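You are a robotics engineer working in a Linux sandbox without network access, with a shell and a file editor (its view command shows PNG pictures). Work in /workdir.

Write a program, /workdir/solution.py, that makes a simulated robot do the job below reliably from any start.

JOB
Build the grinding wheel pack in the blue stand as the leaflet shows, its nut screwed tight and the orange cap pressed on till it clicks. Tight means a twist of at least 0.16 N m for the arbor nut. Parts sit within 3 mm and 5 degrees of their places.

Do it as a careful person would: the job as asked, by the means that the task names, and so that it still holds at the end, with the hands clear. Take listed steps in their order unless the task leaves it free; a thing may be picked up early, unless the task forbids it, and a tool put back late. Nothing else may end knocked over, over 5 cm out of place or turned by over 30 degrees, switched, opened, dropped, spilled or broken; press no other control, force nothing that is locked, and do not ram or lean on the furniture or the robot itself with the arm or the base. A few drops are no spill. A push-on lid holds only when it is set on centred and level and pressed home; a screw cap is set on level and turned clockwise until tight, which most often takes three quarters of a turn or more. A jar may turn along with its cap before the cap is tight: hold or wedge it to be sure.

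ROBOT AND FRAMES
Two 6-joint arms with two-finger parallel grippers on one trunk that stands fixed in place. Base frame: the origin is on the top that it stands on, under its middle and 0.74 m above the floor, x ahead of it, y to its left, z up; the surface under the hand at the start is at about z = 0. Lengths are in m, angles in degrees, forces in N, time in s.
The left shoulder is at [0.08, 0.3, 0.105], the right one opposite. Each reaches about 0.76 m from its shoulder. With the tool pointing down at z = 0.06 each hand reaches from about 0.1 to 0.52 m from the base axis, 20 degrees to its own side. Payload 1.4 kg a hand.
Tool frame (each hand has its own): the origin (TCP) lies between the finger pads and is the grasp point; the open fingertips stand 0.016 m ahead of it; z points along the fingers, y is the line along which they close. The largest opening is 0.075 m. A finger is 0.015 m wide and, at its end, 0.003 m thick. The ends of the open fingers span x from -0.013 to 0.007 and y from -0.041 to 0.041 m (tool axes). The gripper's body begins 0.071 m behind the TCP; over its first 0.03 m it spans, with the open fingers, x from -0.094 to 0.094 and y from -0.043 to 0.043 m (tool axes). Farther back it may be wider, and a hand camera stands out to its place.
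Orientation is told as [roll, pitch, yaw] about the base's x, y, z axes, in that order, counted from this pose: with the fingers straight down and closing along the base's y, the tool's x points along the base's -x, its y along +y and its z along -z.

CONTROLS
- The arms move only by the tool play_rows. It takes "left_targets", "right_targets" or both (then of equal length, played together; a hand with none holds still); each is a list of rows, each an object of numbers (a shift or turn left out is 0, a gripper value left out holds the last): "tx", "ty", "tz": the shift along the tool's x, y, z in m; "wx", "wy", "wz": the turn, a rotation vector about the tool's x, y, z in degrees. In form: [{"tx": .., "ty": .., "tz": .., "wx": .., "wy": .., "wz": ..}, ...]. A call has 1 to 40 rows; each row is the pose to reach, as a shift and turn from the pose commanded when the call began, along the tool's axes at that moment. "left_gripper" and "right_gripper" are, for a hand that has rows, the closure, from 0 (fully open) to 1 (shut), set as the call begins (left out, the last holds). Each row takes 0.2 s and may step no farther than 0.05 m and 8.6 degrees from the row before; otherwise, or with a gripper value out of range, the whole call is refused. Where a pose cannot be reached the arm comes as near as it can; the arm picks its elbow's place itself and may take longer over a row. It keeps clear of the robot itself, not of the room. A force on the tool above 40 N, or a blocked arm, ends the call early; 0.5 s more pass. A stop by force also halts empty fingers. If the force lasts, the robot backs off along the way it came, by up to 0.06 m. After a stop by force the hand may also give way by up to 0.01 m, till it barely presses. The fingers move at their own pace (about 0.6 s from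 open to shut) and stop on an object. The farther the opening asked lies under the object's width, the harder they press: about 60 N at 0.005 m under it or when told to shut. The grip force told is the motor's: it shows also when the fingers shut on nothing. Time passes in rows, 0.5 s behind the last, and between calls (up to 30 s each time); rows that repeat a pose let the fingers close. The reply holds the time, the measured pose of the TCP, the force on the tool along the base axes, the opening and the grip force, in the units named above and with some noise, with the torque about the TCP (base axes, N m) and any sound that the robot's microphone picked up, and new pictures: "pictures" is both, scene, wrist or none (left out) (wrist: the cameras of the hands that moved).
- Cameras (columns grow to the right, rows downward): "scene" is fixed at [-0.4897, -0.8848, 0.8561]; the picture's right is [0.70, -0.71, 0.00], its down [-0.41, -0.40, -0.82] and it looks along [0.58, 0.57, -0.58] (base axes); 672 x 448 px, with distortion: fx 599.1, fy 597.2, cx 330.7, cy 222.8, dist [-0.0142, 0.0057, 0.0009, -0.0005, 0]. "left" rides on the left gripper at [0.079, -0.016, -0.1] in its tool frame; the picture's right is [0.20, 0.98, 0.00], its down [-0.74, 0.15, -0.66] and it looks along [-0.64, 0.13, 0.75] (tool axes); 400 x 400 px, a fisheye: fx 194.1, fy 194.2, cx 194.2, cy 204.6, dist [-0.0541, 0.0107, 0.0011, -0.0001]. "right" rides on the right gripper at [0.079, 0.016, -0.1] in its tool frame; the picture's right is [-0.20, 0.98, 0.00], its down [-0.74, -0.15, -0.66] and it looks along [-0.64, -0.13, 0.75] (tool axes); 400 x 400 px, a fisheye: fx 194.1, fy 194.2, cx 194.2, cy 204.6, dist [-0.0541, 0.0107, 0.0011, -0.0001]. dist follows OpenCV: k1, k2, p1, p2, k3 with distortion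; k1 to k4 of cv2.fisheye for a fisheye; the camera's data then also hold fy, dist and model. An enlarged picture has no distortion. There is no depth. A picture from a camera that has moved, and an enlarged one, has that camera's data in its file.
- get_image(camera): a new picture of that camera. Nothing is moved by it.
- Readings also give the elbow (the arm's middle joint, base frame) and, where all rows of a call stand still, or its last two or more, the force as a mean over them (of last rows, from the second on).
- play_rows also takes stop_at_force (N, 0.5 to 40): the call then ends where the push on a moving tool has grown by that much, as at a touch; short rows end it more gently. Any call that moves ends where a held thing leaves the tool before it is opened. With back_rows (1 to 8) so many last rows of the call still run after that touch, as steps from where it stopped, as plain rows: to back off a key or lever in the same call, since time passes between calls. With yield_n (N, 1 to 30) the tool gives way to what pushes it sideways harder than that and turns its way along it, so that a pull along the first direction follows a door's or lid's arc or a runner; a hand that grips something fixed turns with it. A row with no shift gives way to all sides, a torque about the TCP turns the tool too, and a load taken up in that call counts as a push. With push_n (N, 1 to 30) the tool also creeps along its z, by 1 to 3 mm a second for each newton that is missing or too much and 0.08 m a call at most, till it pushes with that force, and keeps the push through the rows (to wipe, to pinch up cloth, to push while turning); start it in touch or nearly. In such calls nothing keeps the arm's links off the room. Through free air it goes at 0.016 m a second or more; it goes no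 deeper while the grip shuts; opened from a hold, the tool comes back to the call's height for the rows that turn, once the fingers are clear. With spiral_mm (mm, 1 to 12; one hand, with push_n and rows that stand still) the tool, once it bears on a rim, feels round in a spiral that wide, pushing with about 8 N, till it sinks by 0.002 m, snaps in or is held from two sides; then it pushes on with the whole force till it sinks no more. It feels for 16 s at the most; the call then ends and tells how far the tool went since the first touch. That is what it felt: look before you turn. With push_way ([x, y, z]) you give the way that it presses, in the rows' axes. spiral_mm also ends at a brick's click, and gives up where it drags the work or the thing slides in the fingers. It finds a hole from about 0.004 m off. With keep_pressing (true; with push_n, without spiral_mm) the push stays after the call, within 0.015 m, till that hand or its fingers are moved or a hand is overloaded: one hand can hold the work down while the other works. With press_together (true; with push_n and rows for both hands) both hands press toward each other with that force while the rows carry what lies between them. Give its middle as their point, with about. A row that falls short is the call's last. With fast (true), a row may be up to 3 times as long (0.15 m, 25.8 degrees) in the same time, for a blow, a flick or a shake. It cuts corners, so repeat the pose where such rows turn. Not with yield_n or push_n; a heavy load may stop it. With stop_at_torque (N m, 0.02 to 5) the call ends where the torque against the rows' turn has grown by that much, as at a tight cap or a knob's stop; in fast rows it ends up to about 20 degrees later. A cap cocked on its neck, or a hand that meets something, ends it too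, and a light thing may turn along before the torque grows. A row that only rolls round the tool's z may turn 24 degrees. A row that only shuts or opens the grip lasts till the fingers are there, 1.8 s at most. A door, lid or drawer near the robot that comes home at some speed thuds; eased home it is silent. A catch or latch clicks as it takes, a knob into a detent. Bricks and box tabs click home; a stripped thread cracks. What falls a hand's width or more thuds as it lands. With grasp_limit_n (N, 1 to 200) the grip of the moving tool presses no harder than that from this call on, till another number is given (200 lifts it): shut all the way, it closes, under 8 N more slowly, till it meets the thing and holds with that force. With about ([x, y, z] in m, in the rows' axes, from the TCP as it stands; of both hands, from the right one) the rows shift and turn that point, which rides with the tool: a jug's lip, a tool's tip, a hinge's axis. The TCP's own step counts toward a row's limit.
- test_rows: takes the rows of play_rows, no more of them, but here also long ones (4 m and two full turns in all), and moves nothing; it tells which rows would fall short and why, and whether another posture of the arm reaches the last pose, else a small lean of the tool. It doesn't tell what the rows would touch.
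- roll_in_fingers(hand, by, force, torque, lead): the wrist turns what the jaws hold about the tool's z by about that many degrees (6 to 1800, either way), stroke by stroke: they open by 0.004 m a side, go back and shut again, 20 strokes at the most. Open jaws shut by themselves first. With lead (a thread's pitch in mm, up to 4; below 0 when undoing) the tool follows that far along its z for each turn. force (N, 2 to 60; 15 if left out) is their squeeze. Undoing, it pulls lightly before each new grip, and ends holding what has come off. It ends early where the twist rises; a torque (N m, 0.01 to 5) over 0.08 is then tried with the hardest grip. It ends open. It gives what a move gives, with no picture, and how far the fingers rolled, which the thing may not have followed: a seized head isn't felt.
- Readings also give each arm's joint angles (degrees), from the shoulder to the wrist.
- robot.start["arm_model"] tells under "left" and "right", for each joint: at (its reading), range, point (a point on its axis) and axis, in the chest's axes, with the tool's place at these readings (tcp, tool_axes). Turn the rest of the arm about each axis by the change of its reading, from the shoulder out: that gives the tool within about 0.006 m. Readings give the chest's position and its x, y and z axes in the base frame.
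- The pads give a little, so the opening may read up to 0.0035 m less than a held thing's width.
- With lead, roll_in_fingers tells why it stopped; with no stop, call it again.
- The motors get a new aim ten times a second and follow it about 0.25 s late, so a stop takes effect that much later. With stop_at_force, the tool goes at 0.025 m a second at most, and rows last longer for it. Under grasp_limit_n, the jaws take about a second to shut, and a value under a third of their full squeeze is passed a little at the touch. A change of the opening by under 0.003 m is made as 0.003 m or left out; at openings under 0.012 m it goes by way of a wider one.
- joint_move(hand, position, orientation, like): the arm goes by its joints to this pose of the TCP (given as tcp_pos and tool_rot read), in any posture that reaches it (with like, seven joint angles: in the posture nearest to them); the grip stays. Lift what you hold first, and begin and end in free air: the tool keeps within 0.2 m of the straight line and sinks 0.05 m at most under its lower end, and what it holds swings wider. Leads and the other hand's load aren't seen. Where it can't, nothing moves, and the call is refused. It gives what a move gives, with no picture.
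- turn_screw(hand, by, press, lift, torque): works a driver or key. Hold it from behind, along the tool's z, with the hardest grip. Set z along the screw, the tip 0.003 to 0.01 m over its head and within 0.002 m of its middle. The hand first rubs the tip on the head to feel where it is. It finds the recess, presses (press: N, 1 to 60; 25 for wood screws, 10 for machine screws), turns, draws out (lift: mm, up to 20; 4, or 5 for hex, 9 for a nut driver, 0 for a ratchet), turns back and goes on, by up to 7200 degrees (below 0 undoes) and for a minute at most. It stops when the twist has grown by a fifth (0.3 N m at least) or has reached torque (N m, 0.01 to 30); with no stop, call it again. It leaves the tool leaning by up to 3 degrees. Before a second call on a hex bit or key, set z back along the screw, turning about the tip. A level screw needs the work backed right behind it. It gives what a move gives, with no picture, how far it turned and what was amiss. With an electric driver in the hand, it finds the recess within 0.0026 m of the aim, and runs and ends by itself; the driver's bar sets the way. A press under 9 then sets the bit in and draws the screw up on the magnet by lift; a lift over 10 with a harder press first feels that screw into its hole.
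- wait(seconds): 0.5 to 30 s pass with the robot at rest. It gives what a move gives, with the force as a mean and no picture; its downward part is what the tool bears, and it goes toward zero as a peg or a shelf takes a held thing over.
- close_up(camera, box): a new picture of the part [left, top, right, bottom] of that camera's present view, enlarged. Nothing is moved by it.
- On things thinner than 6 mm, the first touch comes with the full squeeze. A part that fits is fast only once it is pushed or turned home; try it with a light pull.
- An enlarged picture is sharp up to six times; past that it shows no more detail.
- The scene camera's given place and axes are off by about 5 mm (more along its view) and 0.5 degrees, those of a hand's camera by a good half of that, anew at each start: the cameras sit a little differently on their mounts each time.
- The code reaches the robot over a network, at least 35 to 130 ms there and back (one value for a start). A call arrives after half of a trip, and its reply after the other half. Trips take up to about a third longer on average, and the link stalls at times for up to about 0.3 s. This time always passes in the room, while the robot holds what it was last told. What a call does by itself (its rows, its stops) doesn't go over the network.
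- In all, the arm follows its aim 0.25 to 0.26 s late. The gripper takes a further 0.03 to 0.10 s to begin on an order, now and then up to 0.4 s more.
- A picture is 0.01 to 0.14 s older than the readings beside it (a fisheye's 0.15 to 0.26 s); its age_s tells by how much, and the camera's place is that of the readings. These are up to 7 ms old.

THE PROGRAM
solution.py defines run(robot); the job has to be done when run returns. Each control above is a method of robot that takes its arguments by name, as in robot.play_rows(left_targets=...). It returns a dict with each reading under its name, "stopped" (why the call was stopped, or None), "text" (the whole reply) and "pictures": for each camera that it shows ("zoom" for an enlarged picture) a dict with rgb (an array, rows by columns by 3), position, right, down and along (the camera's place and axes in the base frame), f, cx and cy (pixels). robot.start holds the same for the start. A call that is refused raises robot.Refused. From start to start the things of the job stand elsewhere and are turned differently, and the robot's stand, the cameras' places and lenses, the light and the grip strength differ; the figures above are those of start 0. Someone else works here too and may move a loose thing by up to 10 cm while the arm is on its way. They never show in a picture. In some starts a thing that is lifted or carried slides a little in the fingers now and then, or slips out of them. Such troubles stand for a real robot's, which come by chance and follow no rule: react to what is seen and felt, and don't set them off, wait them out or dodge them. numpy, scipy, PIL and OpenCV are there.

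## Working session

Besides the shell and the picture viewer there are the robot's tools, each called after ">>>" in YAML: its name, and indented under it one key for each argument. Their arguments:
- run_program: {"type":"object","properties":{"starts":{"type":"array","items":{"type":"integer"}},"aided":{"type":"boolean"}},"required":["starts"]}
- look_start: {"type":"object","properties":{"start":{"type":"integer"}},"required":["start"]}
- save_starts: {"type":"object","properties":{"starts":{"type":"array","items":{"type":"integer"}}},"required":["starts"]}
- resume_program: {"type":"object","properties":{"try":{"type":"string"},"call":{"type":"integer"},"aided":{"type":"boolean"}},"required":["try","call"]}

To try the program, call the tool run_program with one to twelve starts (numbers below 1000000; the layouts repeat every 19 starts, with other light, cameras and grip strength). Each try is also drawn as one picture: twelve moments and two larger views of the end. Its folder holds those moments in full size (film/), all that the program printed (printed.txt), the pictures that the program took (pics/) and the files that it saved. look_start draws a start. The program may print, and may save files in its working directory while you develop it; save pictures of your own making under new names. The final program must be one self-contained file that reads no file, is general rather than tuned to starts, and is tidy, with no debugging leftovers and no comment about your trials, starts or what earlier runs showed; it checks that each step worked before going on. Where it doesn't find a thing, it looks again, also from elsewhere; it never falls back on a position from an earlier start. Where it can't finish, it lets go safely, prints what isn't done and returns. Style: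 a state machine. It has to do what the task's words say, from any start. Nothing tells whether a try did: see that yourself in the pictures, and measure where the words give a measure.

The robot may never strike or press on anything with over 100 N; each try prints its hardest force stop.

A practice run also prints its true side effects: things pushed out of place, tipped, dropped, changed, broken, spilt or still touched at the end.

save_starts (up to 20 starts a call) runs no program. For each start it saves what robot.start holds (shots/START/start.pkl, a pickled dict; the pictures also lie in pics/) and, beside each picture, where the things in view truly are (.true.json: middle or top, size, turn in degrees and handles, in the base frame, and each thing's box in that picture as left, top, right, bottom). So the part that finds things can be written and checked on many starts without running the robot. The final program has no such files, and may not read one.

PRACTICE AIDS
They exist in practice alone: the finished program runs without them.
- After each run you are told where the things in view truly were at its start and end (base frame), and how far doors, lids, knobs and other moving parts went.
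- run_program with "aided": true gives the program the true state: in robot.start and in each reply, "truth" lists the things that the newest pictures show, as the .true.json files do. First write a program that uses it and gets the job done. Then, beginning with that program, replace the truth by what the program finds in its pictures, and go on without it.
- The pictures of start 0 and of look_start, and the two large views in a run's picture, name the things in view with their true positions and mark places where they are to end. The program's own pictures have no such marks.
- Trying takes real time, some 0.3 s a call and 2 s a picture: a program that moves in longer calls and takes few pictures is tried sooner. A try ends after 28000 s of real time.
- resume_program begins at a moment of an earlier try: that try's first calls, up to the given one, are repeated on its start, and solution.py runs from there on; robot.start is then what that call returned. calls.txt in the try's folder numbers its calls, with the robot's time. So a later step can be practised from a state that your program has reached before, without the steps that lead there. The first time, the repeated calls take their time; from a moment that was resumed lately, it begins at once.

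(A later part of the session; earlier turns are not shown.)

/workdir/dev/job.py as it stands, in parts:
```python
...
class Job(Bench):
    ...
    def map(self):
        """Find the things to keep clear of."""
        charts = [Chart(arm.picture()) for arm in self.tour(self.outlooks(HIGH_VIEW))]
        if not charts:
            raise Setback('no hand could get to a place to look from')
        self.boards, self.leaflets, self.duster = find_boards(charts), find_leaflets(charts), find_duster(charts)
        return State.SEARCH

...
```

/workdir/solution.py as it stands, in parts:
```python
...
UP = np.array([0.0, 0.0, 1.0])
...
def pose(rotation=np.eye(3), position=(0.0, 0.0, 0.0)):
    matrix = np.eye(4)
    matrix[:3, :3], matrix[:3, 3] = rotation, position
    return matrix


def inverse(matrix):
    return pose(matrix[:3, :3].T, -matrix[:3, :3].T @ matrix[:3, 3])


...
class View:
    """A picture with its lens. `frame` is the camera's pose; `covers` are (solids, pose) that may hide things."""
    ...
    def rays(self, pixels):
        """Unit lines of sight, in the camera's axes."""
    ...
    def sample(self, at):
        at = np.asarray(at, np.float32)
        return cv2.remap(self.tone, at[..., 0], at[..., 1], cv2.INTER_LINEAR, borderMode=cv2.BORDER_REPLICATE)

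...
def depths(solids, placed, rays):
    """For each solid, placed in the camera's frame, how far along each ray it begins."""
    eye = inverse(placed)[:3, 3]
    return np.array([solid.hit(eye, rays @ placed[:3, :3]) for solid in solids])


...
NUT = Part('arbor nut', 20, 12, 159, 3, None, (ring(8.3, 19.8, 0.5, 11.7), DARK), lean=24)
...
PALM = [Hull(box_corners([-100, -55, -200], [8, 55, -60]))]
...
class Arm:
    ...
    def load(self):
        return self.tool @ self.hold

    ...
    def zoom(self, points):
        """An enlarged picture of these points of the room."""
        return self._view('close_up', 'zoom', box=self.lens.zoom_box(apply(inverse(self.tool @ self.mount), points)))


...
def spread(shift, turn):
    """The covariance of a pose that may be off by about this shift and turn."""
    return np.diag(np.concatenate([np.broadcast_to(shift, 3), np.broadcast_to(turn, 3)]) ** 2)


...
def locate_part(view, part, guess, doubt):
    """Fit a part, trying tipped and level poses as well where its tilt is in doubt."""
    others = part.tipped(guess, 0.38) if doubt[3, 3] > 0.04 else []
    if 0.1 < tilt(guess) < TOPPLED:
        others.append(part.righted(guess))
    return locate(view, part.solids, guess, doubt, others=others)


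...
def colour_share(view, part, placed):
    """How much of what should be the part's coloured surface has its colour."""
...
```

>>> run_program:
  starts: [112,113,114,115,116,117,118,119,120,121,122,123]

```text
start 112: the simulator could not run this start; take another

start 113: the program ran to its end; ended at 1101 s after 565 calls; force stops 0; side effects: none; picture: runs/054_start113/film.png
truly, at the start (base frame, m): arbor stand middle [0.284, 0.113, 0.023], turned -94.0 degrees; grinding arbor middle [0.363, -0.195, 0.087], turned -90.0 degrees; red spacer middle [0.239, -0.286, 0.005], turned -64.0 degrees; gold flat wheel middle [0.314, 0.297, 0.013], turned 25.0 degrees; blue spacer middle [0.571, -0.129, 0.008], turned 160.0 degrees; green bevel wheel middle [0.363, 0.455, 0.014], turned -90.0 degrees; red spacer middle [0.174, -0.06, 0.005], turned -8.0 degrees; purple cup wheel middle [0.162, 0.332, 0.009], turned 86.0 degrees; yellow spacer middle [0.401, -0.074, 0.019], turned -23.0 degrees; brass washer middle [0.392, 0.334, 0.012], turned 37.0 degrees; arbor nut middle [0.487, 0.39, 0.006], turned 172.0 degrees; thread cap middle [0.336, -0.297, 0.008], turned 89.0 degrees; wheel board middle [0.32, 0.37, 0.007], turned -90.0 degrees; spacer board middle [0.32, -0.11, 0.015], turned -90.0 degrees; leaflet middle [0.582, 0.125, 0.133], turned -87.0 degrees; duster middle [0.286, 0.642, 0.023], its own corners [[0.331, 0.68, 0.001], [0.387, 0.584, 0.002], [0.283, 0.656, 0.058], [0.262, 0.745, 0.001]], 23% lying open
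truly, at the end (base frame, m): arbor stand middle [0.284, 0.113, 0.023], turned -94.0 degrees; grinding arbor middle [0.284, 0.113, 0.103], turned 99.0 degrees; red spacer middle [0.284, 0.113, 0.117], turned 179.0 degrees; gold flat wheel middle [0.284, 0.113, 0.08], turned 128.0 degrees; blue spacer middle [0.284, 0.113, 0.093], turned -60.0 degrees; green bevel wheel middle [0.284, 0.113, 0.106], turned -4.0 degrees; purple cup wheel middle [0.284, 0.113, 0.131], turned 170.0 degrees; yellow spacer middle [0.284, 0.113, 0.139], turned 156.0 degrees; brass washer middle [0.284, 0.113, 0.154], turned 138.0 degrees; arbor nut middle [0.284, 0.113, 0.165], turned 19.0 degrees; thread cap middle [0.284, 0.113, 0.181], turned 150.0 degrees; duster middle [0.286, 0.642, 0.023], its own corners [[0.331, 0.68, 0.001], [0.387, 0.584, 0.002], [0.283, 0.656, 0.058], [0.262, 0.745, 0.001]], 23% lying open; wheel board middle [0.32, 0.37, 0.007], turned -90.0 degrees; spacer board middle [0.32, -0.11, 0.015], turned -90.0 degrees
Setback with the blue spacer: the blue spacer caught on its way down
The nut was turned with a twist of 0.33 N m.
The wheel pack is built, and its cap has clicked.

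start 114: the program ran to its end; ended at 1195 s after 592 calls; force stops 0; side effects: none; picture: runs/054_start114/film.png
truly, at the start (base frame, m): arbor stand middle [0.298, -0.087, 0.023], turned -88.0 degrees; grinding arbor middle [0.363, -0.395, 0.087], turned -90.0 degrees; red spacer middle [0.398, -0.262, 0.013], turned 62.0 degrees; gold flat wheel middle [0.388, 0.064, 0.013], turned 117.0 degrees; blue spacer middle [0.411, -0.088, 0.008], turned -166.0 degrees; green bevel wheel middle [0.363, 0.255, 0.014], turned -90.0 degrees; red spacer middle [0.228, -0.253, 0.011], turned 53.0 degrees; purple cup wheel middle [0.16, 0.065, 0.009], turned -88.0 degrees; brass washer middle [0.49, 0.229, 0.004], turned 126.0 degrees; arbor nut middle [0.082, 0.131, 0.006], turned 92.0 degrees; thread cap middle [0.162, -0.507, 0.008], turned 155.0 degrees; spacer board middle [0.32, -0.31, 0.015], turned -90.0 degrees; wheel board middle [0.32, 0.17, 0.007], turned -90.0 degrees; duster middle [0.286, 0.442, 0.023], its own corners [[0.331, 0.48, 0.001], [0.387, 0.384, 0.002], [0.283, 0.456, 0.058], [0.262, 0.545, 0.001]], 23% lying open; leaflet middle [0.568, -0.076, 0.133], turned -95.0 degrees
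truly, at the end (base frame, m): arbor stand middle [0.298, -0.087, 0.023], turned -88.0 degrees; grinding arbor middle [0.298, -0.087, 0.103], turned 152.0 degrees; gold flat wheel middle [0.298, -0.087, 0.08], turned -80.0 degrees; blue spacer middle [0.298, -0.087, 0.093], turned 19.0 degrees; green bevel wheel middle [0.298, -0.087, 0.106], turned 45.0 degrees; red spacer middle [0.298, -0.087, 0.117], turned -41.0 degrees; purple cup wheel middle [0.298, -0.087, 0.131], turned 174.0 degrees; yellow spacer middle [0.298, -0.087, 0.139], turned 77.0 degrees; brass washer middle [0.298, -0.087, 0.154], turned -98.0 degrees; arbor nut middle [0.298, -0.087, 0.165], turned -94.0 degrees; thread cap middle [0.298, -0.087, 0.181], turned -102.0 degrees; duster middle [0.286, 0.442, 0.023], its own corners [[0.331, 0.48, 0.001], [0.387, 0.384, 0.002], [0.283, 0.456, 0.058], [0.262, 0.545, 0.001]], 23% lying open; wheel board middle [0.32, 0.17, 0.007], turned -90.0 degrees; spacer board middle [0.32, -0.31, 0.015], turned -90.0 degrees
Setback with the purple cup wheel: the purple cup wheel is not where it was expected
The nut was turned with a twist of 0.06 N m.
Setback with the arbor nut: the arbor nut does not sit right
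The nut was turned with a twist of 0.27 N m.
The wheel pack is built, and its cap has clicked.

start 115: the program ran to its end; ended at 1043 s after 539 calls; force stops 0; side effects: none; picture: runs/054_start115/film.png
truly, at the start (base frame, m): arbor stand middle [0.31, 0.021, 0.023], turned -92.0 degrees; grinding arbor middle [0.363, -0.295, 0.087], turned -90.0 degrees; red spacer middle [0.262, -0.328, 0.013], turned 22.0 degrees; gold flat wheel middle [0.339, 0.155, 0.013], turned -30.0 degrees; blue spacer middle [0.098, -0.132, 0.008], turned 111.0 degrees; green bevel wheel middle [0.372, 0.346, 0.014], turned -91.0 degrees; red spacer middle [0.459, -0.251, 0.005], turned -8.0 degrees; purple cup wheel middle [0.182, 0.302, 0.009], turned 165.0 degrees; yellow spacer middle [0.2, -0.123, 0.011], turned -24.0 degrees; brass washer middle [0.432, 0.134, 0.008], turned 0.0 degrees; arbor nut middle [0.512, 0.312, 0.006], turned -141.0 degrees; thread cap middle [0.164, -0.011, 0.008], turned 136.0 degrees; wheel board middle [0.328, 0.262, 0.007], turned -91.0 degrees; spacer board middle [0.32, -0.21, 0.015], turned -90.0 degrees; duster middle [0.286, 0.542, 0.023], its own corners [[0.331, 0.58, 0.001], [0.387, 0.484, 0.002], [0.283, 0.556, 0.058], [0.262, 0.645, 0.001]], 23% lying open; leaflet middle [0.566, 0.049, 0.133], turned -91.0 degrees
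truly, at the end (base frame, m): arbor stand middle [0.31, 0.021, 0.023], turned -92.0 degrees; gold flat wheel middle [0.309, 0.021, 0.08], turned 88.0 degrees; green bevel wheel middle [0.309, 0.021, 0.106], turned -11.0 degrees; purple cup wheel middle [0.309, 0.021, 0.131], turned -138.0 degrees; yellow spacer middle [0.309, 0.021, 0.139], turned 134.0 degrees; brass washer middle [0.309, 0.021, 0.154], turned 93.0 degrees; arbor nut middle [0.309, 0.021, 0.165], turned 72.0 degrees; thread cap middle [0.309, 0.021, 0.181], turned 160.0 degrees; duster middle [0.286, 0.542, 0.023], its own corners [[0.331, 0.58, 0.001], [0.387, 0.484, 0.002], [0.283, 0.556, 0.058], [0.262, 0.645, 0.001]], 23% lying open; wheel board middle [0.328, 0.262, 0.007], turned -91.0 degrees; spacer board middle [0.32, -0.21, 0.015], turned -90.0 degrees
Setback with the arbor nut: stopped in row 6 (left hand): the held thing left the tool; the commanded pose is now the measured one
The nut was turned with a twist of 0.24 N m.
The wheel pack is built, and its cap has clicked.

start 116: the program ran to its end; ended at 1626 s after 983 calls; force stops 0; side effects: none; picture: runs/054_start116/film.png
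truly, at the start (base frame, m): arbor stand middle [0.315, 0.148, 0.023], turned -87.0 degrees; grinding arbor middle [0.363, -0.195, 0.087], turned -90.0 degrees; red spacer middle [0.334, -0.054, 0.013], turned -11.0 degrees; gold flat wheel middle [0.322, 0.278, 0.013], turned 12.0 degrees; blue spacer middle [0.258, -0.284, 0.008], turned 41.0 degrees; green bevel wheel middle [0.363, 0.455, 0.014], turned -90.0 degrees; red spacer middle [0.176, -0.047, 0.005], turned -46.0 degrees; purple cup wheel middle [0.096, 0.475, 0.009], turned 66.0 degrees; yellow spacer middle [0.47, -0.243, 0.011], turned 22.0 degrees; brass washer middle [0.169, 0.247, 0.004], turned -109.0 degrees; arbor nut middle [0.471, 0.53, 0.006], turned 165.0 degrees; thread cap middle [0.279, -0.195, 0.016], turned 103.0 degrees; wheel board middle [0.32, 0.37, 0.007], turned -90.0 degrees; leaflet middle [0.557, 0.134, 0.133], turned -94.0 degrees; spacer board middle [0.32, -0.11, 0.015], turned -90.0 degrees; duster middle [0.286, 0.642, 0.023], its own corners [[0.331, 0.68, 0.001], [0.387, 0.584, 0.002], [0.283, 0.656, 0.058], [0.262, 0.745, 0.001]], 23% lying open
truly, at the end (base frame, m): arbor stand middle [0.315, 0.148, 0.023], turned -87.0 degrees; grinding arbor middle [0.315, 0.148, 0.103], turned -40.0 degrees; red spacer middle [0.314, 0.148, 0.117], turned 170.0 degrees; gold flat wheel middle [0.314, 0.148, 0.08], turned 153.0 degrees; blue spacer middle [0.314, 0.148, 0.093], turned -80.0 degrees; green bevel wheel middle [0.314, 0.148, 0.106], turned 9.0 degrees; purple cup wheel middle [0.314, 0.148, 0.131], turned 79.0 degrees; yellow spacer middle [0.314, 0.148, 0.139], turned -124.0 degrees; brass washer middle [0.314, 0.148, 0.154], turned -28.0 degrees; arbor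 nut middle [0.315, 0.148, 0.165], turned -50.0 degrees; thread cap middle [0.315, 0.148, 0.181], turned 159.0 degrees; wheel board middle [0.32, 0.37, 0.007], turned -90.0 degrees; duster middle [0.286, 0.642, 0.023], its own corners [[0.331, 0.68, 0.001], [0.387, 0.584, 0.002], [0.283, 0.656, 0.058], [0.262, 0.745, 0.001]], 23% lying open; spacer board middle [0.321, -0.11, 0.015], turned -90.0 degrees
Setback with the arbor: something holds the hand back
Setback with the arbor: the arbor is not on the stand
Setback with the arbor: stopped in row 7 (left hand): the held thing left the tool; the commanded pose is now the measured one
The nut was turned with a twist of 0.33 N m.
The wheel pack is built, and its cap has clicked.

start 117: the program ran to its end; ended at 1038 s after 526 calls; force stops 0; side effects: none; picture: runs/054_start117/film.png
truly, at the start (base frame, m): arbor stand middle [0.266, 0.132, 0.023], turned -90.0 degrees; grinding arbor middle [0.363, -0.195, 0.087], turned -90.0 degrees; red spacer middle [0.241, -0.14, 0.013], turned 16.0 degrees; gold flat wheel middle [0.254, 0.256, 0.013], turned 78.0 degrees; blue spacer middle [0.404, 0.06, 0.008], turned -7.0 degrees; green bevel wheel middle [0.363, 0.455, 0.014], turned -90.0 degrees; red spacer middle [0.415, -0.121, 0.01], turned 169.0 degrees; purple cup wheel middle [0.171, 0.345, 0.009], turned -14.0 degrees; yellow spacer middle [0.454, -0.186, 0.011], turned 42.0 degrees; brass washer middle [0.4, 0.379, 0.012], turned -17.0 degrees; arbor nut middle [0.457, 0.463, 0.006], turned 55.0 degrees; thread cap middle [0.071, -0.126, 0.008], turned 157.0 degrees; wheel board middle [0.32, 0.37, 0.007], turned -90.0 degrees; spacer board middle [0.32, -0.11, 0.015],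 turned -90.0 degrees; leaflet middle [0.578, 0.103, 0.133], turned -96.0 degrees; duster middle [0.286, 0.642, 0.023], its own corners [[0.331, 0.68, 0.001], [0.387, 0.584, 0.002], [0.283, 0.656, 0.058], [0.262, 0.745, 0.001]], 23% lying open
truly, at the end (base frame, m): arbor stand middle [0.266, 0.132, 0.023], turned -90.0 degrees; grinding arbor middle [0.265, 0.132, 0.103], turned 108.0 degrees; gold flat wheel middle [0.265, 0.132, 0.08], turned 171.0 degrees; green bevel wheel middle [0.265, 0.132, 0.106], turned -9.0 degrees; purple cup wheel middle [0.265, 0.132, 0.131], turned 42.0 degrees; yellow spacer middle [0.265, 0.132, 0.139], turned -91.0 degrees; brass washer middle [0.265, 0.132, 0.154], turned 61.0 degrees; arbor nut middle [0.265, 0.132, 0.165], turned -161.0 degrees; thread cap middle [0.265, 0.132, 0.181], turned -122.0 degrees; wheel board middle [0.32, 0.371, 0.007], turned -90.0 degrees; duster middle [0.286, 0.642, 0.023], its own corners [[0.331, 0.68, 0.001], [0.387, 0.584, 0.002], [0.283, 0.656, 0.058], [0.262, 0.745, 0.001]], 23% lying open; spacer board middle [0.32, -0.11, 0.015], turned -90.0 degrees
Setback with the yellow spacer: something holds the hand back
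The nut was turned with a twist of 0.22 N m.
The wheel pack is built, and its cap has clicked.

start 118: the program ran to its end; ended at 1086 s after 561 calls; force stops 0; side effects: none; picture: runs/054_start118/film.png
truly, at the start (base frame, m): arbor stand middle [0.29, -0.151, 0.023], turned -88.0 degrees; grinding arbor middle [0.366, -0.486, 0.087], turned -93.0 degrees; red spacer middle [0.194, -0.506, 0.005], turned -120.0 degrees; gold flat wheel middle [0.085, -0.1, 0.005], turned 69.0 degrees; blue spacer middle [0.408, -0.268, 0.014], turned -7.0 degrees; green bevel wheel middle [0.363, 0.155, 0.014], turned -90.0 degrees; red spacer middle [0.347, -0.318, 0.013], turned 43.0 degrees; purple cup wheel middle [0.158, 0.081, 0.009], turned -132.0 degrees; yellow spacer middle [0.299, -0.457, 0.019], turned 162.0 degrees; brass washer middle [0.567, 0.101, 0.004], turned -74.0 degrees; arbor nut middle [0.362, 0.013, 0.014], turned -89.0 degrees; thread cap middle [0.2, -0.334, 0.008], turned -139.0 degrees; duster middle [0.286, 0.342, 0.023], its own corners [[0.331, 0.38, 0.001], [0.387, 0.284, 0.002], [0.283, 0.356, 0.058], [0.262, 0.445, 0.001]], 23% lying open; spacer board middle [0.328, -0.398, 0.015], turned -93.0 degrees; leaflet middle [0.554, -0.178, 0.133], turned -90.0 degrees; wheel board middle [0.32, 0.07, 0.007], turned -90.0 degrees
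truly, at the end (base frame, m): arbor stand middle [0.29, -0.151, 0.023], turned -88.0 degrees; gold flat wheel middle [0.291, -0.152, 0.08], turned 118.0 degrees; green bevel wheel middle [0.291, -0.152, 0.106], turned 16.0 degrees; purple cup wheel middle [0.291, -0.152, 0.131], turned -32.0 degrees; yellow spacer middle [0.291, -0.152, 0.139], turned 15.0 degrees; brass washer middle [0.291, -0.151, 0.154], turned 88.0 degrees; arbor nut middle [0.29, -0.152, 0.165], turned 94.0 degrees; thread cap middle [0.29, -0.152, 0.181], turned -105.0 degrees; duster middle [0.286, 0.342, 0.023], its own corners [[0.331, 0.38, 0.001], [0.387, 0.284, 0.002], [0.283, 0.356, 0.058], [0.262, 0.445, 0.001]], 23% lying open; spacer board middle [0.328, -0.399, 0.015], turned -93.0 degrees; wheel board middle [0.32, 0.07, 0.007], turned -90.0 degrees
The nut was turned with a twist of 0.21 N m.
Setback with the orange cap: the orange cap is not where it was expected
The wheel pack is built, and its cap has clicked.

start 119: the program ran to its end; ended at 1064 s after 555 calls; force stops 0; side effects: none; picture: runs/054_start119/film.png
truly, at the start (base frame, m): arbor stand middle [0.29, 0.13, 0.023], turned -90.0 degrees; grinding arbor middle [0.363, -0.195, 0.087], turned -90.0 degrees; red spacer middle [0.251, -0.176, 0.013], turned 111.0 degrees; gold flat wheel middle [0.237, 0.328, 0.013], turned -71.0 degrees; blue spacer middle [0.367, 0.028, 0.013], turned 98.0 degrees; green bevel wheel middle [0.362, 0.455, 0.014], turned -90.0 degrees; red spacer middle [0.515, -0.13, 0.005], turned -150.0 degrees; purple cup wheel middle [0.372, 0.255, 0.017], turned -62.0 degrees; yellow spacer middle [0.07, -0.114, 0.011], turned -91.0 degrees; brass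 washer middle [0.346, 0.335, 0.012], turned 152.0 degrees; arbor nut middle [0.241, 0.463, 0.014], turned 104.0 degrees; thread cap middle [0.284, -0.248, 0.012], turned -76.0 degrees; wheel board middle [0.32, 0.37, 0.007], turned -90.0 degrees; leaflet middle [0.551, 0.145, 0.133], turned -88.0 degrees; spacer board middle [0.32, -0.11, 0.015], turned -90.0 degrees; duster middle [0.286, 0.642, 0.023], its own corners [[0.331, 0.68, 0.001], [0.387, 0.584, 0.002], [0.283, 0.656, 0.058], [0.262, 0.745, 0.001]], 23% lying open
truly, at the end (base frame, m): arbor stand middle [0.29, 0.13, 0.023], turned -90.0 degrees; grinding arbor middle [0.29, 0.13, 0.103], turned 106.0 degrees; gold flat wheel middle [0.289, 0.129, 0.08], turned 2.0 degrees; green bevel wheel middle [0.29, 0.129, 0.106], turned -4.0 degrees; purple cup wheel middle [0.289, 0.129, 0.131], turned 60.0 degrees; yellow spacer middle [0.29, 0.129, 0.139], turned 154.0 degrees; brass washer middle [0.29, 0.129, 0.154], turned -94.0 degrees; arbor nut middle [0.29, 0.13, 0.165], turned -126.0 degrees; thread cap middle [0.29, 0.13, 0.181], turned 72.0 degrees; duster middle [0.286, 0.642, 0.023], its own corners [[0.331, 0.68, 0.001], [0.387, 0.584, 0.002], [0.283, 0.656, 0.058], [0.262, 0.745, 0.001]], 23% lying open; wheel board middle [0.32, 0.37, 0.007], turned -90.0 degrees; spacer board middle [0.32, -0.11, 0.015], turned -90.0 degrees
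The nut was turned with a twist of 0.25 N m.
Setback with the orange cap: a pose was out of reach
The wheel pack is built, and its cap has clicked.

start 120: the program ran to its end; ended at 1147 s after 585 calls; force stops 0; side effects: none; picture: runs/054_start120/film.png
truly, at the start (base frame, m): arbor stand middle [0.248, -0.101, 0.023], turned -90.0 degrees; grinding arbor middle [0.298, -0.463, 0.087], turned -89.0 degrees; red spacer middle [0.297, -0.521, 0.009], turned 14.0 degrees; gold flat wheel middle [0.332, 0.037, 0.013], turned -23.0 degrees; blue spacer middle [0.153, -0.285, 0.012], turned -67.0 degrees; green bevel wheel middle [0.309, 0.213, 0.014], turned -92.0 degrees; red spacer middle [0.355, -0.38, 0.009], turned -105.0 degrees; purple cup wheel middle [0.477, 0.153, 0.009], turned 69.0 degrees; yellow spacer middle [0.413, -0.451, 0.011], turned -77.0 degrees; brass washer middle [0.062, 0.143, 0.004], turned -52.0 degrees; arbor nut middle [0.185, 0.221, 0.014], turned -113.0 degrees; thread cap middle [0.261, -0.218, 0.008], turned 5.0 degrees; spacer board middle [0.255, -0.378, 0.015], turned -89.0 degrees; leaflet middle [0.519, -0.116, 0.133], turned -92.0 degrees; duster middle [0.236, 0.392, 0.023], its own corners [[0.281, 0.43, 0.001], [0.337, 0.334, 0.002], [0.233, 0.406, 0.058], [0.212, 0.495, 0.001]], 23% lying open; wheel board middle [0.264, 0.129, 0.007], turned -92.0 degrees
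truly, at the end (base frame, m): arbor stand middle [0.248, -0.101, 0.023], turned -90.0 degrees; grinding arbor middle [0.247, -0.101, 0.103], turned 144.0 degrees; gold flat wheel middle [0.248, -0.102, 0.08], turned 112.0 degrees; blue spacer middle [0.248, -0.102, 0.093], turned 60.0 degrees; green bevel wheel middle [0.248, -0.102, 0.106], turned 16.0 degrees; purple cup wheel middle [0.248, -0.101, 0.131], turned -124.0 degrees; yellow spacer middle [0.248, -0.101, 0.139], turned 146.0 degrees; brass washer middle [0.248, -0.101, 0.154], turned 27.0 degrees; arbor nut middle [0.247, -0.101, 0.165], turned 76.0 degrees; thread cap middle [0.247, -0.101, 0.181], turned 38.0 degrees; duster middle [0.236, 0.392, 0.023], its own corners [[0.281, 0.43, 0.001], [0.337, 0.334, 0.002], [0.233, 0.406, 0.058], [0.212, 0.495, 0.001]], 23% lying open; spacer board middle [0.254, -0.379, 0.015], turned -90.0 degrees; wheel board middle [0.264, 0.13, 0.007], turned -92.0 degrees
The nut was turned with a twist of 0.24 N m.
The wheel pack is built, and its cap has clicked.

start 121: the program ran to its end; ended at 1134 s after 590 calls; force stops 0; side effects: none; picture: runs/054_start121/film.png
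truly, at the start (base frame, m): arbor stand middle [0.28, 0.025, 0.023], turned -82.0 degrees; grinding arbor middle [0.363, -0.295, 0.087], turned -90.0 degrees; red spacer middle [0.183, -0.187, 0.005], turned -49.0 degrees; gold flat wheel middle [0.152, 0.2, 0.005], turned 3.0 degrees; blue spacer middle [0.407, -0.172, 0.016], turned 88.0 degrees; green bevel wheel middle [0.336, 0.351, 0.014], turned -83.0 degrees; red spacer middle [0.282, -0.403, 0.005], turned -23.0 degrees; purple cup wheel middle [0.524, 0.406, 0.009], turned -15.0 degrees; yellow spacer middle [0.305, -0.347, 0.017], turned -39.0 degrees; brass washer middle [0.445, 0.332, 0.004], turned -46.0 degrees; arbor nut middle [0.152, 0.399, 0.006], turned 112.0 degrees; thread cap middle [0.07, -0.154, 0.008], turned 145.0 degrees; wheel board middle [0.304, 0.262, 0.007], turned -83.0 degrees; spacer board middle [0.32, -0.21, 0.015], turned -90.0 degrees; duster middle [0.286, 0.542, 0.023], its own corners [[0.331, 0.58, 0.001], [0.387, 0.484, 0.002], [0.283, 0.556, 0.058], [0.262, 0.645, 0.001]], 23% lying open; leaflet middle [0.582, 0.05, 0.133], turned -90.0 degrees
truly, at the end (base frame, m): arbor stand middle [0.28, 0.025, 0.023], turned -82.0 degrees; grinding arbor middle [0.28, 0.025, 0.103], turned 115.0 degrees; gold flat wheel middle [0.28, 0.025, 0.08], turned 78.0 degrees; green bevel wheel middle [0.28, 0.025, 0.106], turned 1.0 degrees; purple cup wheel middle [0.28, 0.025, 0.131], turned 66.0 degrees; yellow spacer middle [0.28, 0.025, 0.139], turned 169.0 degrees; brass washer middle [0.28, 0.025, 0.154], turned 47.0 degrees; arbor nut middle [0.28, 0.025, 0.165], turned -172.0 degrees; thread cap middle [0.28, 0.025, 0.181], turned -148.0 degrees; duster middle [0.286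, 0.542, 0.023], its own corners [[0.331, 0.58, 0.001], [0.387, 0.484, 0.002], [0.283, 0.556, 0.058], [0.262, 0.645, 0.001]], 23% lying open; wheel board middle [0.304, 0.262, 0.007], turned -83.0 degrees; spacer board middle [0.32, -0.21, 0.015], turned -90.0 degrees
Setback with the arbor nut: stopped in row 4 (left hand): the held thing left the tool; the commanded pose is now the measured one
The nut was turned with a twist of 0.26 N m.
The wheel pack is built, and its cap has clicked.

start 122: the program ran to its end; ended at 1017 s after 534 calls; force stops 0; side effects: none; picture: runs/054_start122/film.png
truly, at the start (base frame, m): arbor stand middle [0.298, -0.071, 0.023], turned -74.0 degrees; grinding arbor middle [0.363, -0.395, 0.087], turned -90.0 degrees; red spacer middle [0.306, -0.439, 0.013], turned -94.0 degrees; gold flat wheel middle [0.064, 0.154, 0.005], turned 35.0 degrees; blue spacer middle [0.363, -0.334, 0.016], turned -8.0 degrees; green bevel wheel middle [0.365, 0.257, 0.014], turned -89.0 degrees; red spacer middle [0.47, -0.391, 0.005], turned 129.0 degrees; purple cup wheel middle [0.146, -0.007, 0.009], turned -56.0 degrees; yellow spacer middle [0.204, -0.296, 0.011], turned 180.0 degrees; brass washer middle [0.366, 0.172, 0.012], turned -89.0 degrees; arbor nut middle [0.371, 0.097, 0.014], turned -66.0 degrees; thread cap middle [0.143, -0.434, 0.008], turned -48.0 degrees; spacer board middle [0.32, -0.31, 0.015], turned -90.0 degrees; wheel board middle [0.324, 0.171, 0.007], turned -89.0 degrees; duster middle [0.286, 0.442, 0.023], its own corners [[0.331, 0.48, 0.001], [0.387, 0.384, 0.002], [0.283, 0.456, 0.058], [0.262, 0.545, 0.001]], 23% lying open; leaflet middle [0.539, -0.074, 0.133], turned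 -89.0 degrees
truly, at the end (base frame, m): arbor stand middle [0.298, -0.071, 0.023], turned -74.0 degrees; grinding arbor middle [0.297, -0.071, 0.103], turned 121.0 degrees; gold flat wheel middle [0.297, -0.071, 0.08], turned 122.0 degrees; green bevel wheel middle [0.297, -0.072, 0.106], turned 17.0 degrees; purple cup wheel middle [0.297, -0.072, 0.131], turned 69.0 degrees; brass washer middle [0.297, -0.072, 0.154], turned 31.0 degrees; arbor nut middle [0.297, -0.071, 0.165], turned 132.0 degrees; thread cap middle [0.297, -0.071, 0.181], turned 81.0 degrees; duster middle [0.286, 0.442, 0.023], its own corners [[0.331, 0.48, 0.001], [0.387, 0.384, 0.002], [0.283, 0.456, 0.058], [0.262, 0.545, 0.001]], 23% lying open; spacer board middle [0.32, -0.31, 0.015], turned -90.0 degrees; wheel board middle [0.324, 0.172, 0.007], turned -89.0 degrees
The nut was turned with a twist of 0.27 N m.
The wheel pack is built, and its cap has clicked.

start 123: the program ran to its end; ended at 1098 s after 557 calls; force stops 0; side effects: none; picture: runs/054_start123/film.png
truly, at the start (base frame, m): arbor stand middle [0.282, -0.077, 0.023], turned -93.0 degrees; grinding arbor middle [0.366, -0.384, 0.087], turned -85.0 degrees; red spacer middle [0.237, -0.308, 0.013], turned 51.0 degrees; gold flat wheel middle [0.377, 0.117, 0.013], turned -180.0 degrees; blue spacer middle [0.337, -0.251, 0.016], turned -146.0 degrees; green bevel wheel middle [0.379, 0.245, 0.014], turned -95.0 degrees; red spacer middle [0.236, -0.381, 0.013], turned 136.0 degrees; purple cup wheel middle [0.283, 0.303, 0.015], turned 177.0 degrees; yellow spacer middle [0.154, -0.5, 0.011], turned -125.0 degrees; brass washer middle [0.396, -0.034, 0.004], turned -89.0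 degrees; arbor nut middle [0.263, 0.031, 0.012], turned -92.0 degrees; thread cap middle [0.403, -0.202, 0.013], turned 46.0 degrees; spacer board middle [0.316, -0.303, 0.015], turned -85.0 degrees; wheel board middle [0.33, 0.164, 0.007], turned -95.0 degrees; duster middle [0.286, 0.442, 0.023], its own corners [[0.331, 0.48, 0.001], [0.387, 0.384, 0.002], [0.283, 0.456, 0.058], [0.262, 0.545, 0.001]], 23% lying open; leaflet middle [0.572, -0.095, 0.133], turned -91.0 degrees
truly, at the end (base frame, m): arbor stand middle [0.282, -0.077, 0.023], turned -93.0 degrees; grinding arbor middle [0.282, -0.077, 0.103], turned -24.0 degrees; red spacer middle [0.282, -0.077, 0.117], turned 129.0 degrees; gold flat wheel middle [0.282, -0.077, 0.08], turned 161.0 degrees; blue spacer middle [0.282, -0.077, 0.093], turned -110.0 degrees; green bevel wheel middle [0.282, -0.077, 0.106], turned -144.0 degrees; purple cup wheel middle [0.283, -0.077, 0.131], turned 39.0 degrees; yellow spacer middle [0.282, -0.077, 0.139], turned -5.0 degrees; brass washer middle [0.282, -0.077, 0.154], turned -93.0 degrees; arbor nut middle [0.121, 0.026, 0.006], turned -177.0 degrees; duster middle [0.286, 0.442, 0.023], its own corners [[0.331, 0.48, 0.001], [0.387, 0.384, 0.002], [0.283, 0.456, 0.058], [0.262, 0.545, 0.001]], 23% lying open; spacer board middle [0.316, -0.303, 0.015], turned -85.0 degrees; wheel board middle [0.328, 0.16, 0.007], turned -95.0 degrees
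Setback with the arbor nut: stopped in row 6 (left hand): the held thing left the tool; the commanded pose is now the measured one
Setback with the arbor nut: the arbor nut is not where it was expected
Setback with the arbor nut: the arbor nut is not where it was expected
Setback with the arbor nut: the arbor nut is not where it was expected
Setback with the arbor nut: the arbor nut is not where it was expected
Setback with the arbor nut: the arbor nut is not where it was expected
Setback with the arbor nut: the arbor nut is not where it was expected
Setback with the arbor nut: the arbor nut is not where it was expected
Setback with the arbor nut: the arbor nut is not where it was expected
Setback with the arbor nut: the arbor nut is not where it was expected
Setback with the arbor nut: the arbor nut is not where it was expected
Setback with the arbor nut: the arbor nut is not where it was expected
Not done (the arbor nut is not where it was expected): arbor nut, orange cap
```

```bash
cd /workdir; cat > pics.py <<'E'
import glob,cv2,numpy as np,sys,os
d='/workdir/runs/'+sys.argv[1]; a,b=map(int,sys.argv[2].split('-')); S=int(sys.argv[3]) if sys.argv[3:] else 200; n=1600//S; ims=[]
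for f in sorted(glob.glob(d+'/pics/*.png'),key=lambda f:int(os.path.basename(f).split('_')[0])):
    k=int(os.path.basename(f).split('_')[0])
    if a<=k<=b:
        im=cv2.resize(cv2.imread(f),(S,S),interpolation=cv2.INTER_AREA); im=(255*(im/255)**.7).astype('uint8'); cv2.putText(im,str(k),(4,16),0,.55,(0,0,0),3); cv2.putText(im,str(k),(4,16),0,.55,(0,255,255),1); ims.append(im)
while len(ims)%n: ims.append(ims[0]*0)
cv2.imwrite('/tmp/a.png',np.vstack([np.hstack(ims[i:i+n]) for i in range(0,len(ims),n)]))
E
grep joint_move runs/054_start123/calls.txt | tr '\n' ';'; echo; grep joint_move runs/054_start116/calls.txt | tr '\n' ';'; python pics.py 054_start123 350-440 200
```

```text
2 3.2 s joint_move;4 6.6 s joint_move;351 580.6 s joint_move;352 581.3 s joint_move;
2 3.2 s joint_move;4 6.5 s joint_move;476 661.2 s joint_move;477 661.9 s joint_move;536 767.6 s joint_move;
```

View /tmp/a.png

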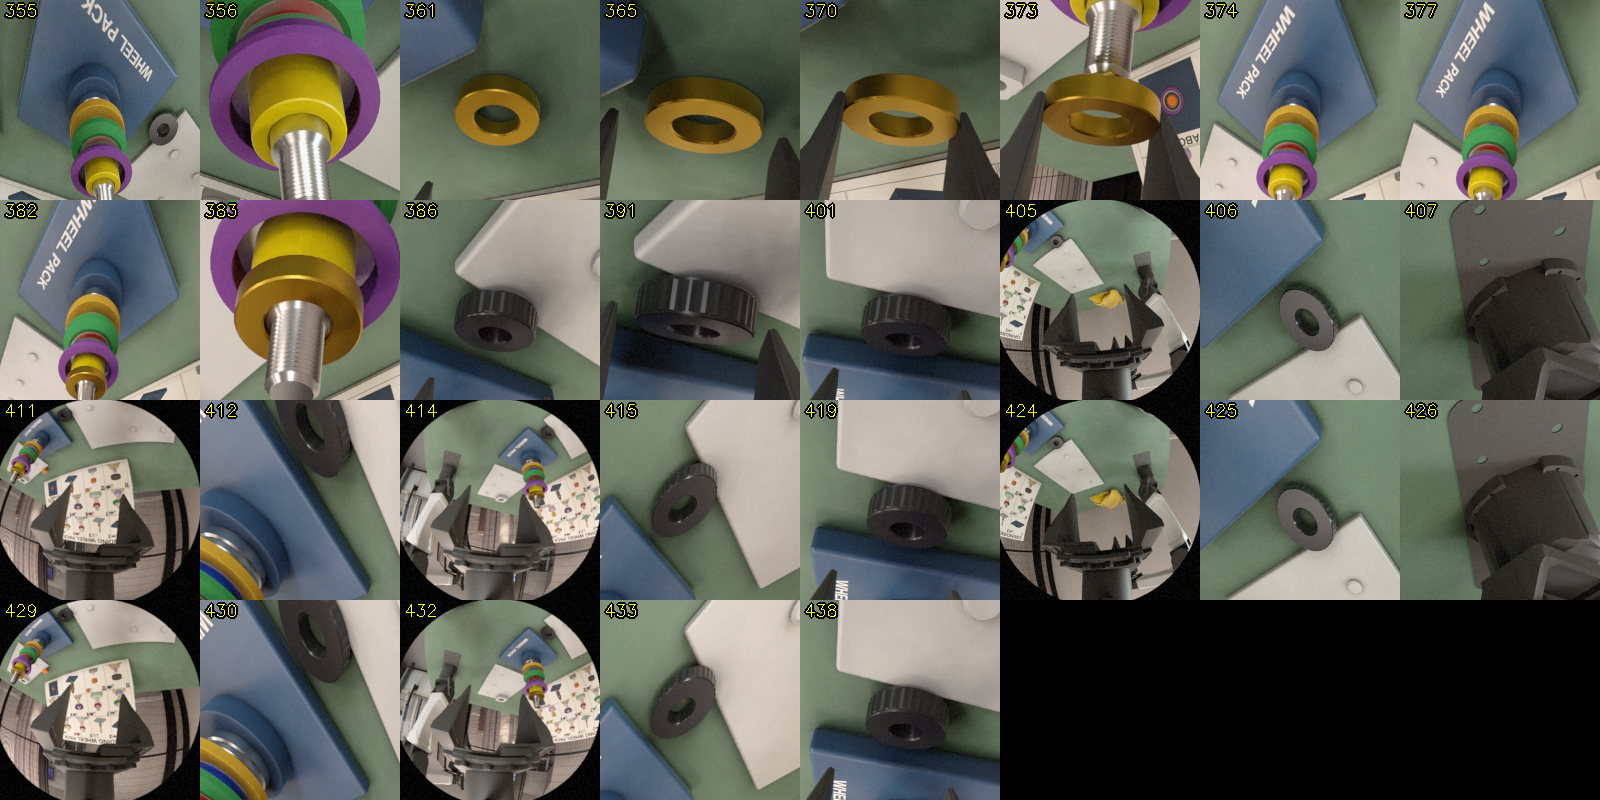

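```bash
cd /workdir; cat > /tmp/nut.py <<'E'
import json,glob,os,sys
exec(open('/workdir/solution.py').read())
d='/workdir/runs/054_start123'
for f in sorted(glob.glob(d+'/pics/*zoom.json')):
    k=int(os.path.basename(f)[:3])
    if k<386: continue
    j=json.load(open(f)); j['rgb']=cv2.imread(f[:-4]+'png')[...,::-1]; V=View(j); V.covers=[(PALM,pose(position=[0,0,-1]))]
    e,a=V.frame[:3,3],V.frame[:3,2]
    if e[2]>.2 and k>440: continue
    g=pose(position=e+a*(0.012-e[2])/a[2]-UP*.006)
    fit=locate_part(V,NUT,g,spread([.012,.012,.01],.3))
    grid=np.stack(np.meshgrid(*(np.linspace(0,s-1,50) for s in V.size)),-1); sh=np.isfinite(depths(NUT.solids,inverse(V.frame)@fit.placed,V.rays(grid.reshape(-1,2)))[0])
    c=V.sample(grid).reshape(-1,3)[sh]
    if len(c): print(k,'m %.2f share %.2f'%(fit.match,colour_share(V,NUT,fit.placed)),np.round(fit.placed[:3,3]*1000),'rgb',np.median(c,0).round(),'chroma',np.percentile(np.ptp(c,axis=1),[25,50,75]).round())
E
python /tmp/nut.py | head -40; python pics.py 054_start123 441-999 110
```

```text
391 m 0.36 share 0.91 [278.   0.   9.] rgb [ 7.  9. 13.] chroma [ 3.  7. 12.]
457 m 0.26 share 0.07 [276. 109. -10.] rgb [128. 124. 117.] chroma [11. 13. 15.]
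461 m 0.27 share 1.00 [270.  31.  -6.] rgb [ 9. 10.  8.] chroma [1. 2. 5.]
499 m 0.42 share 1.00 [271.  23.   7.] rgb [39. 35. 33.] chroma [5. 6. 8.]
512 m 0.56 share 0.27 [296. -71.  11.] rgb [13. 22. 35.] chroma [15. 22. 28.]
531 m 0.31 share 1.00 [283. -16.  -2.] rgb [5. 6. 7.] chroma [1. 2. 4.]
547 m 0.56 share 0.73 [261.  14.   7.] rgb [60. 56. 54.] chroma [4. 6. 9.]
561 m 0.53 share 0.83 [261.  14.   7.] rgb [53. 50. 47.] chroma [4. 5. 8.]
575 m 0.20 share 0.51 [290.  41.   9.] rgb [82. 78. 69.] chroma [ 5. 11. 14.]
593 m 0.60 share 0.94 [262.  13.   6.] rgb [40. 38. 36.] chroma [3. 5. 7.]
597 m 0.24 share 0.96 [257.   4.  -5.] rgb [25. 29. 22.] chroma [ 4.  6. 10.]
606 m 0.22 share 0.97 [264.   5.  -8.] rgb [27. 28. 25.] chroma [3. 5. 7.]
608 m 0.27 share 0.95 [150.  14.   7.] rgb [36. 45. 34.] chroma [ 4.  8. 14.]
```

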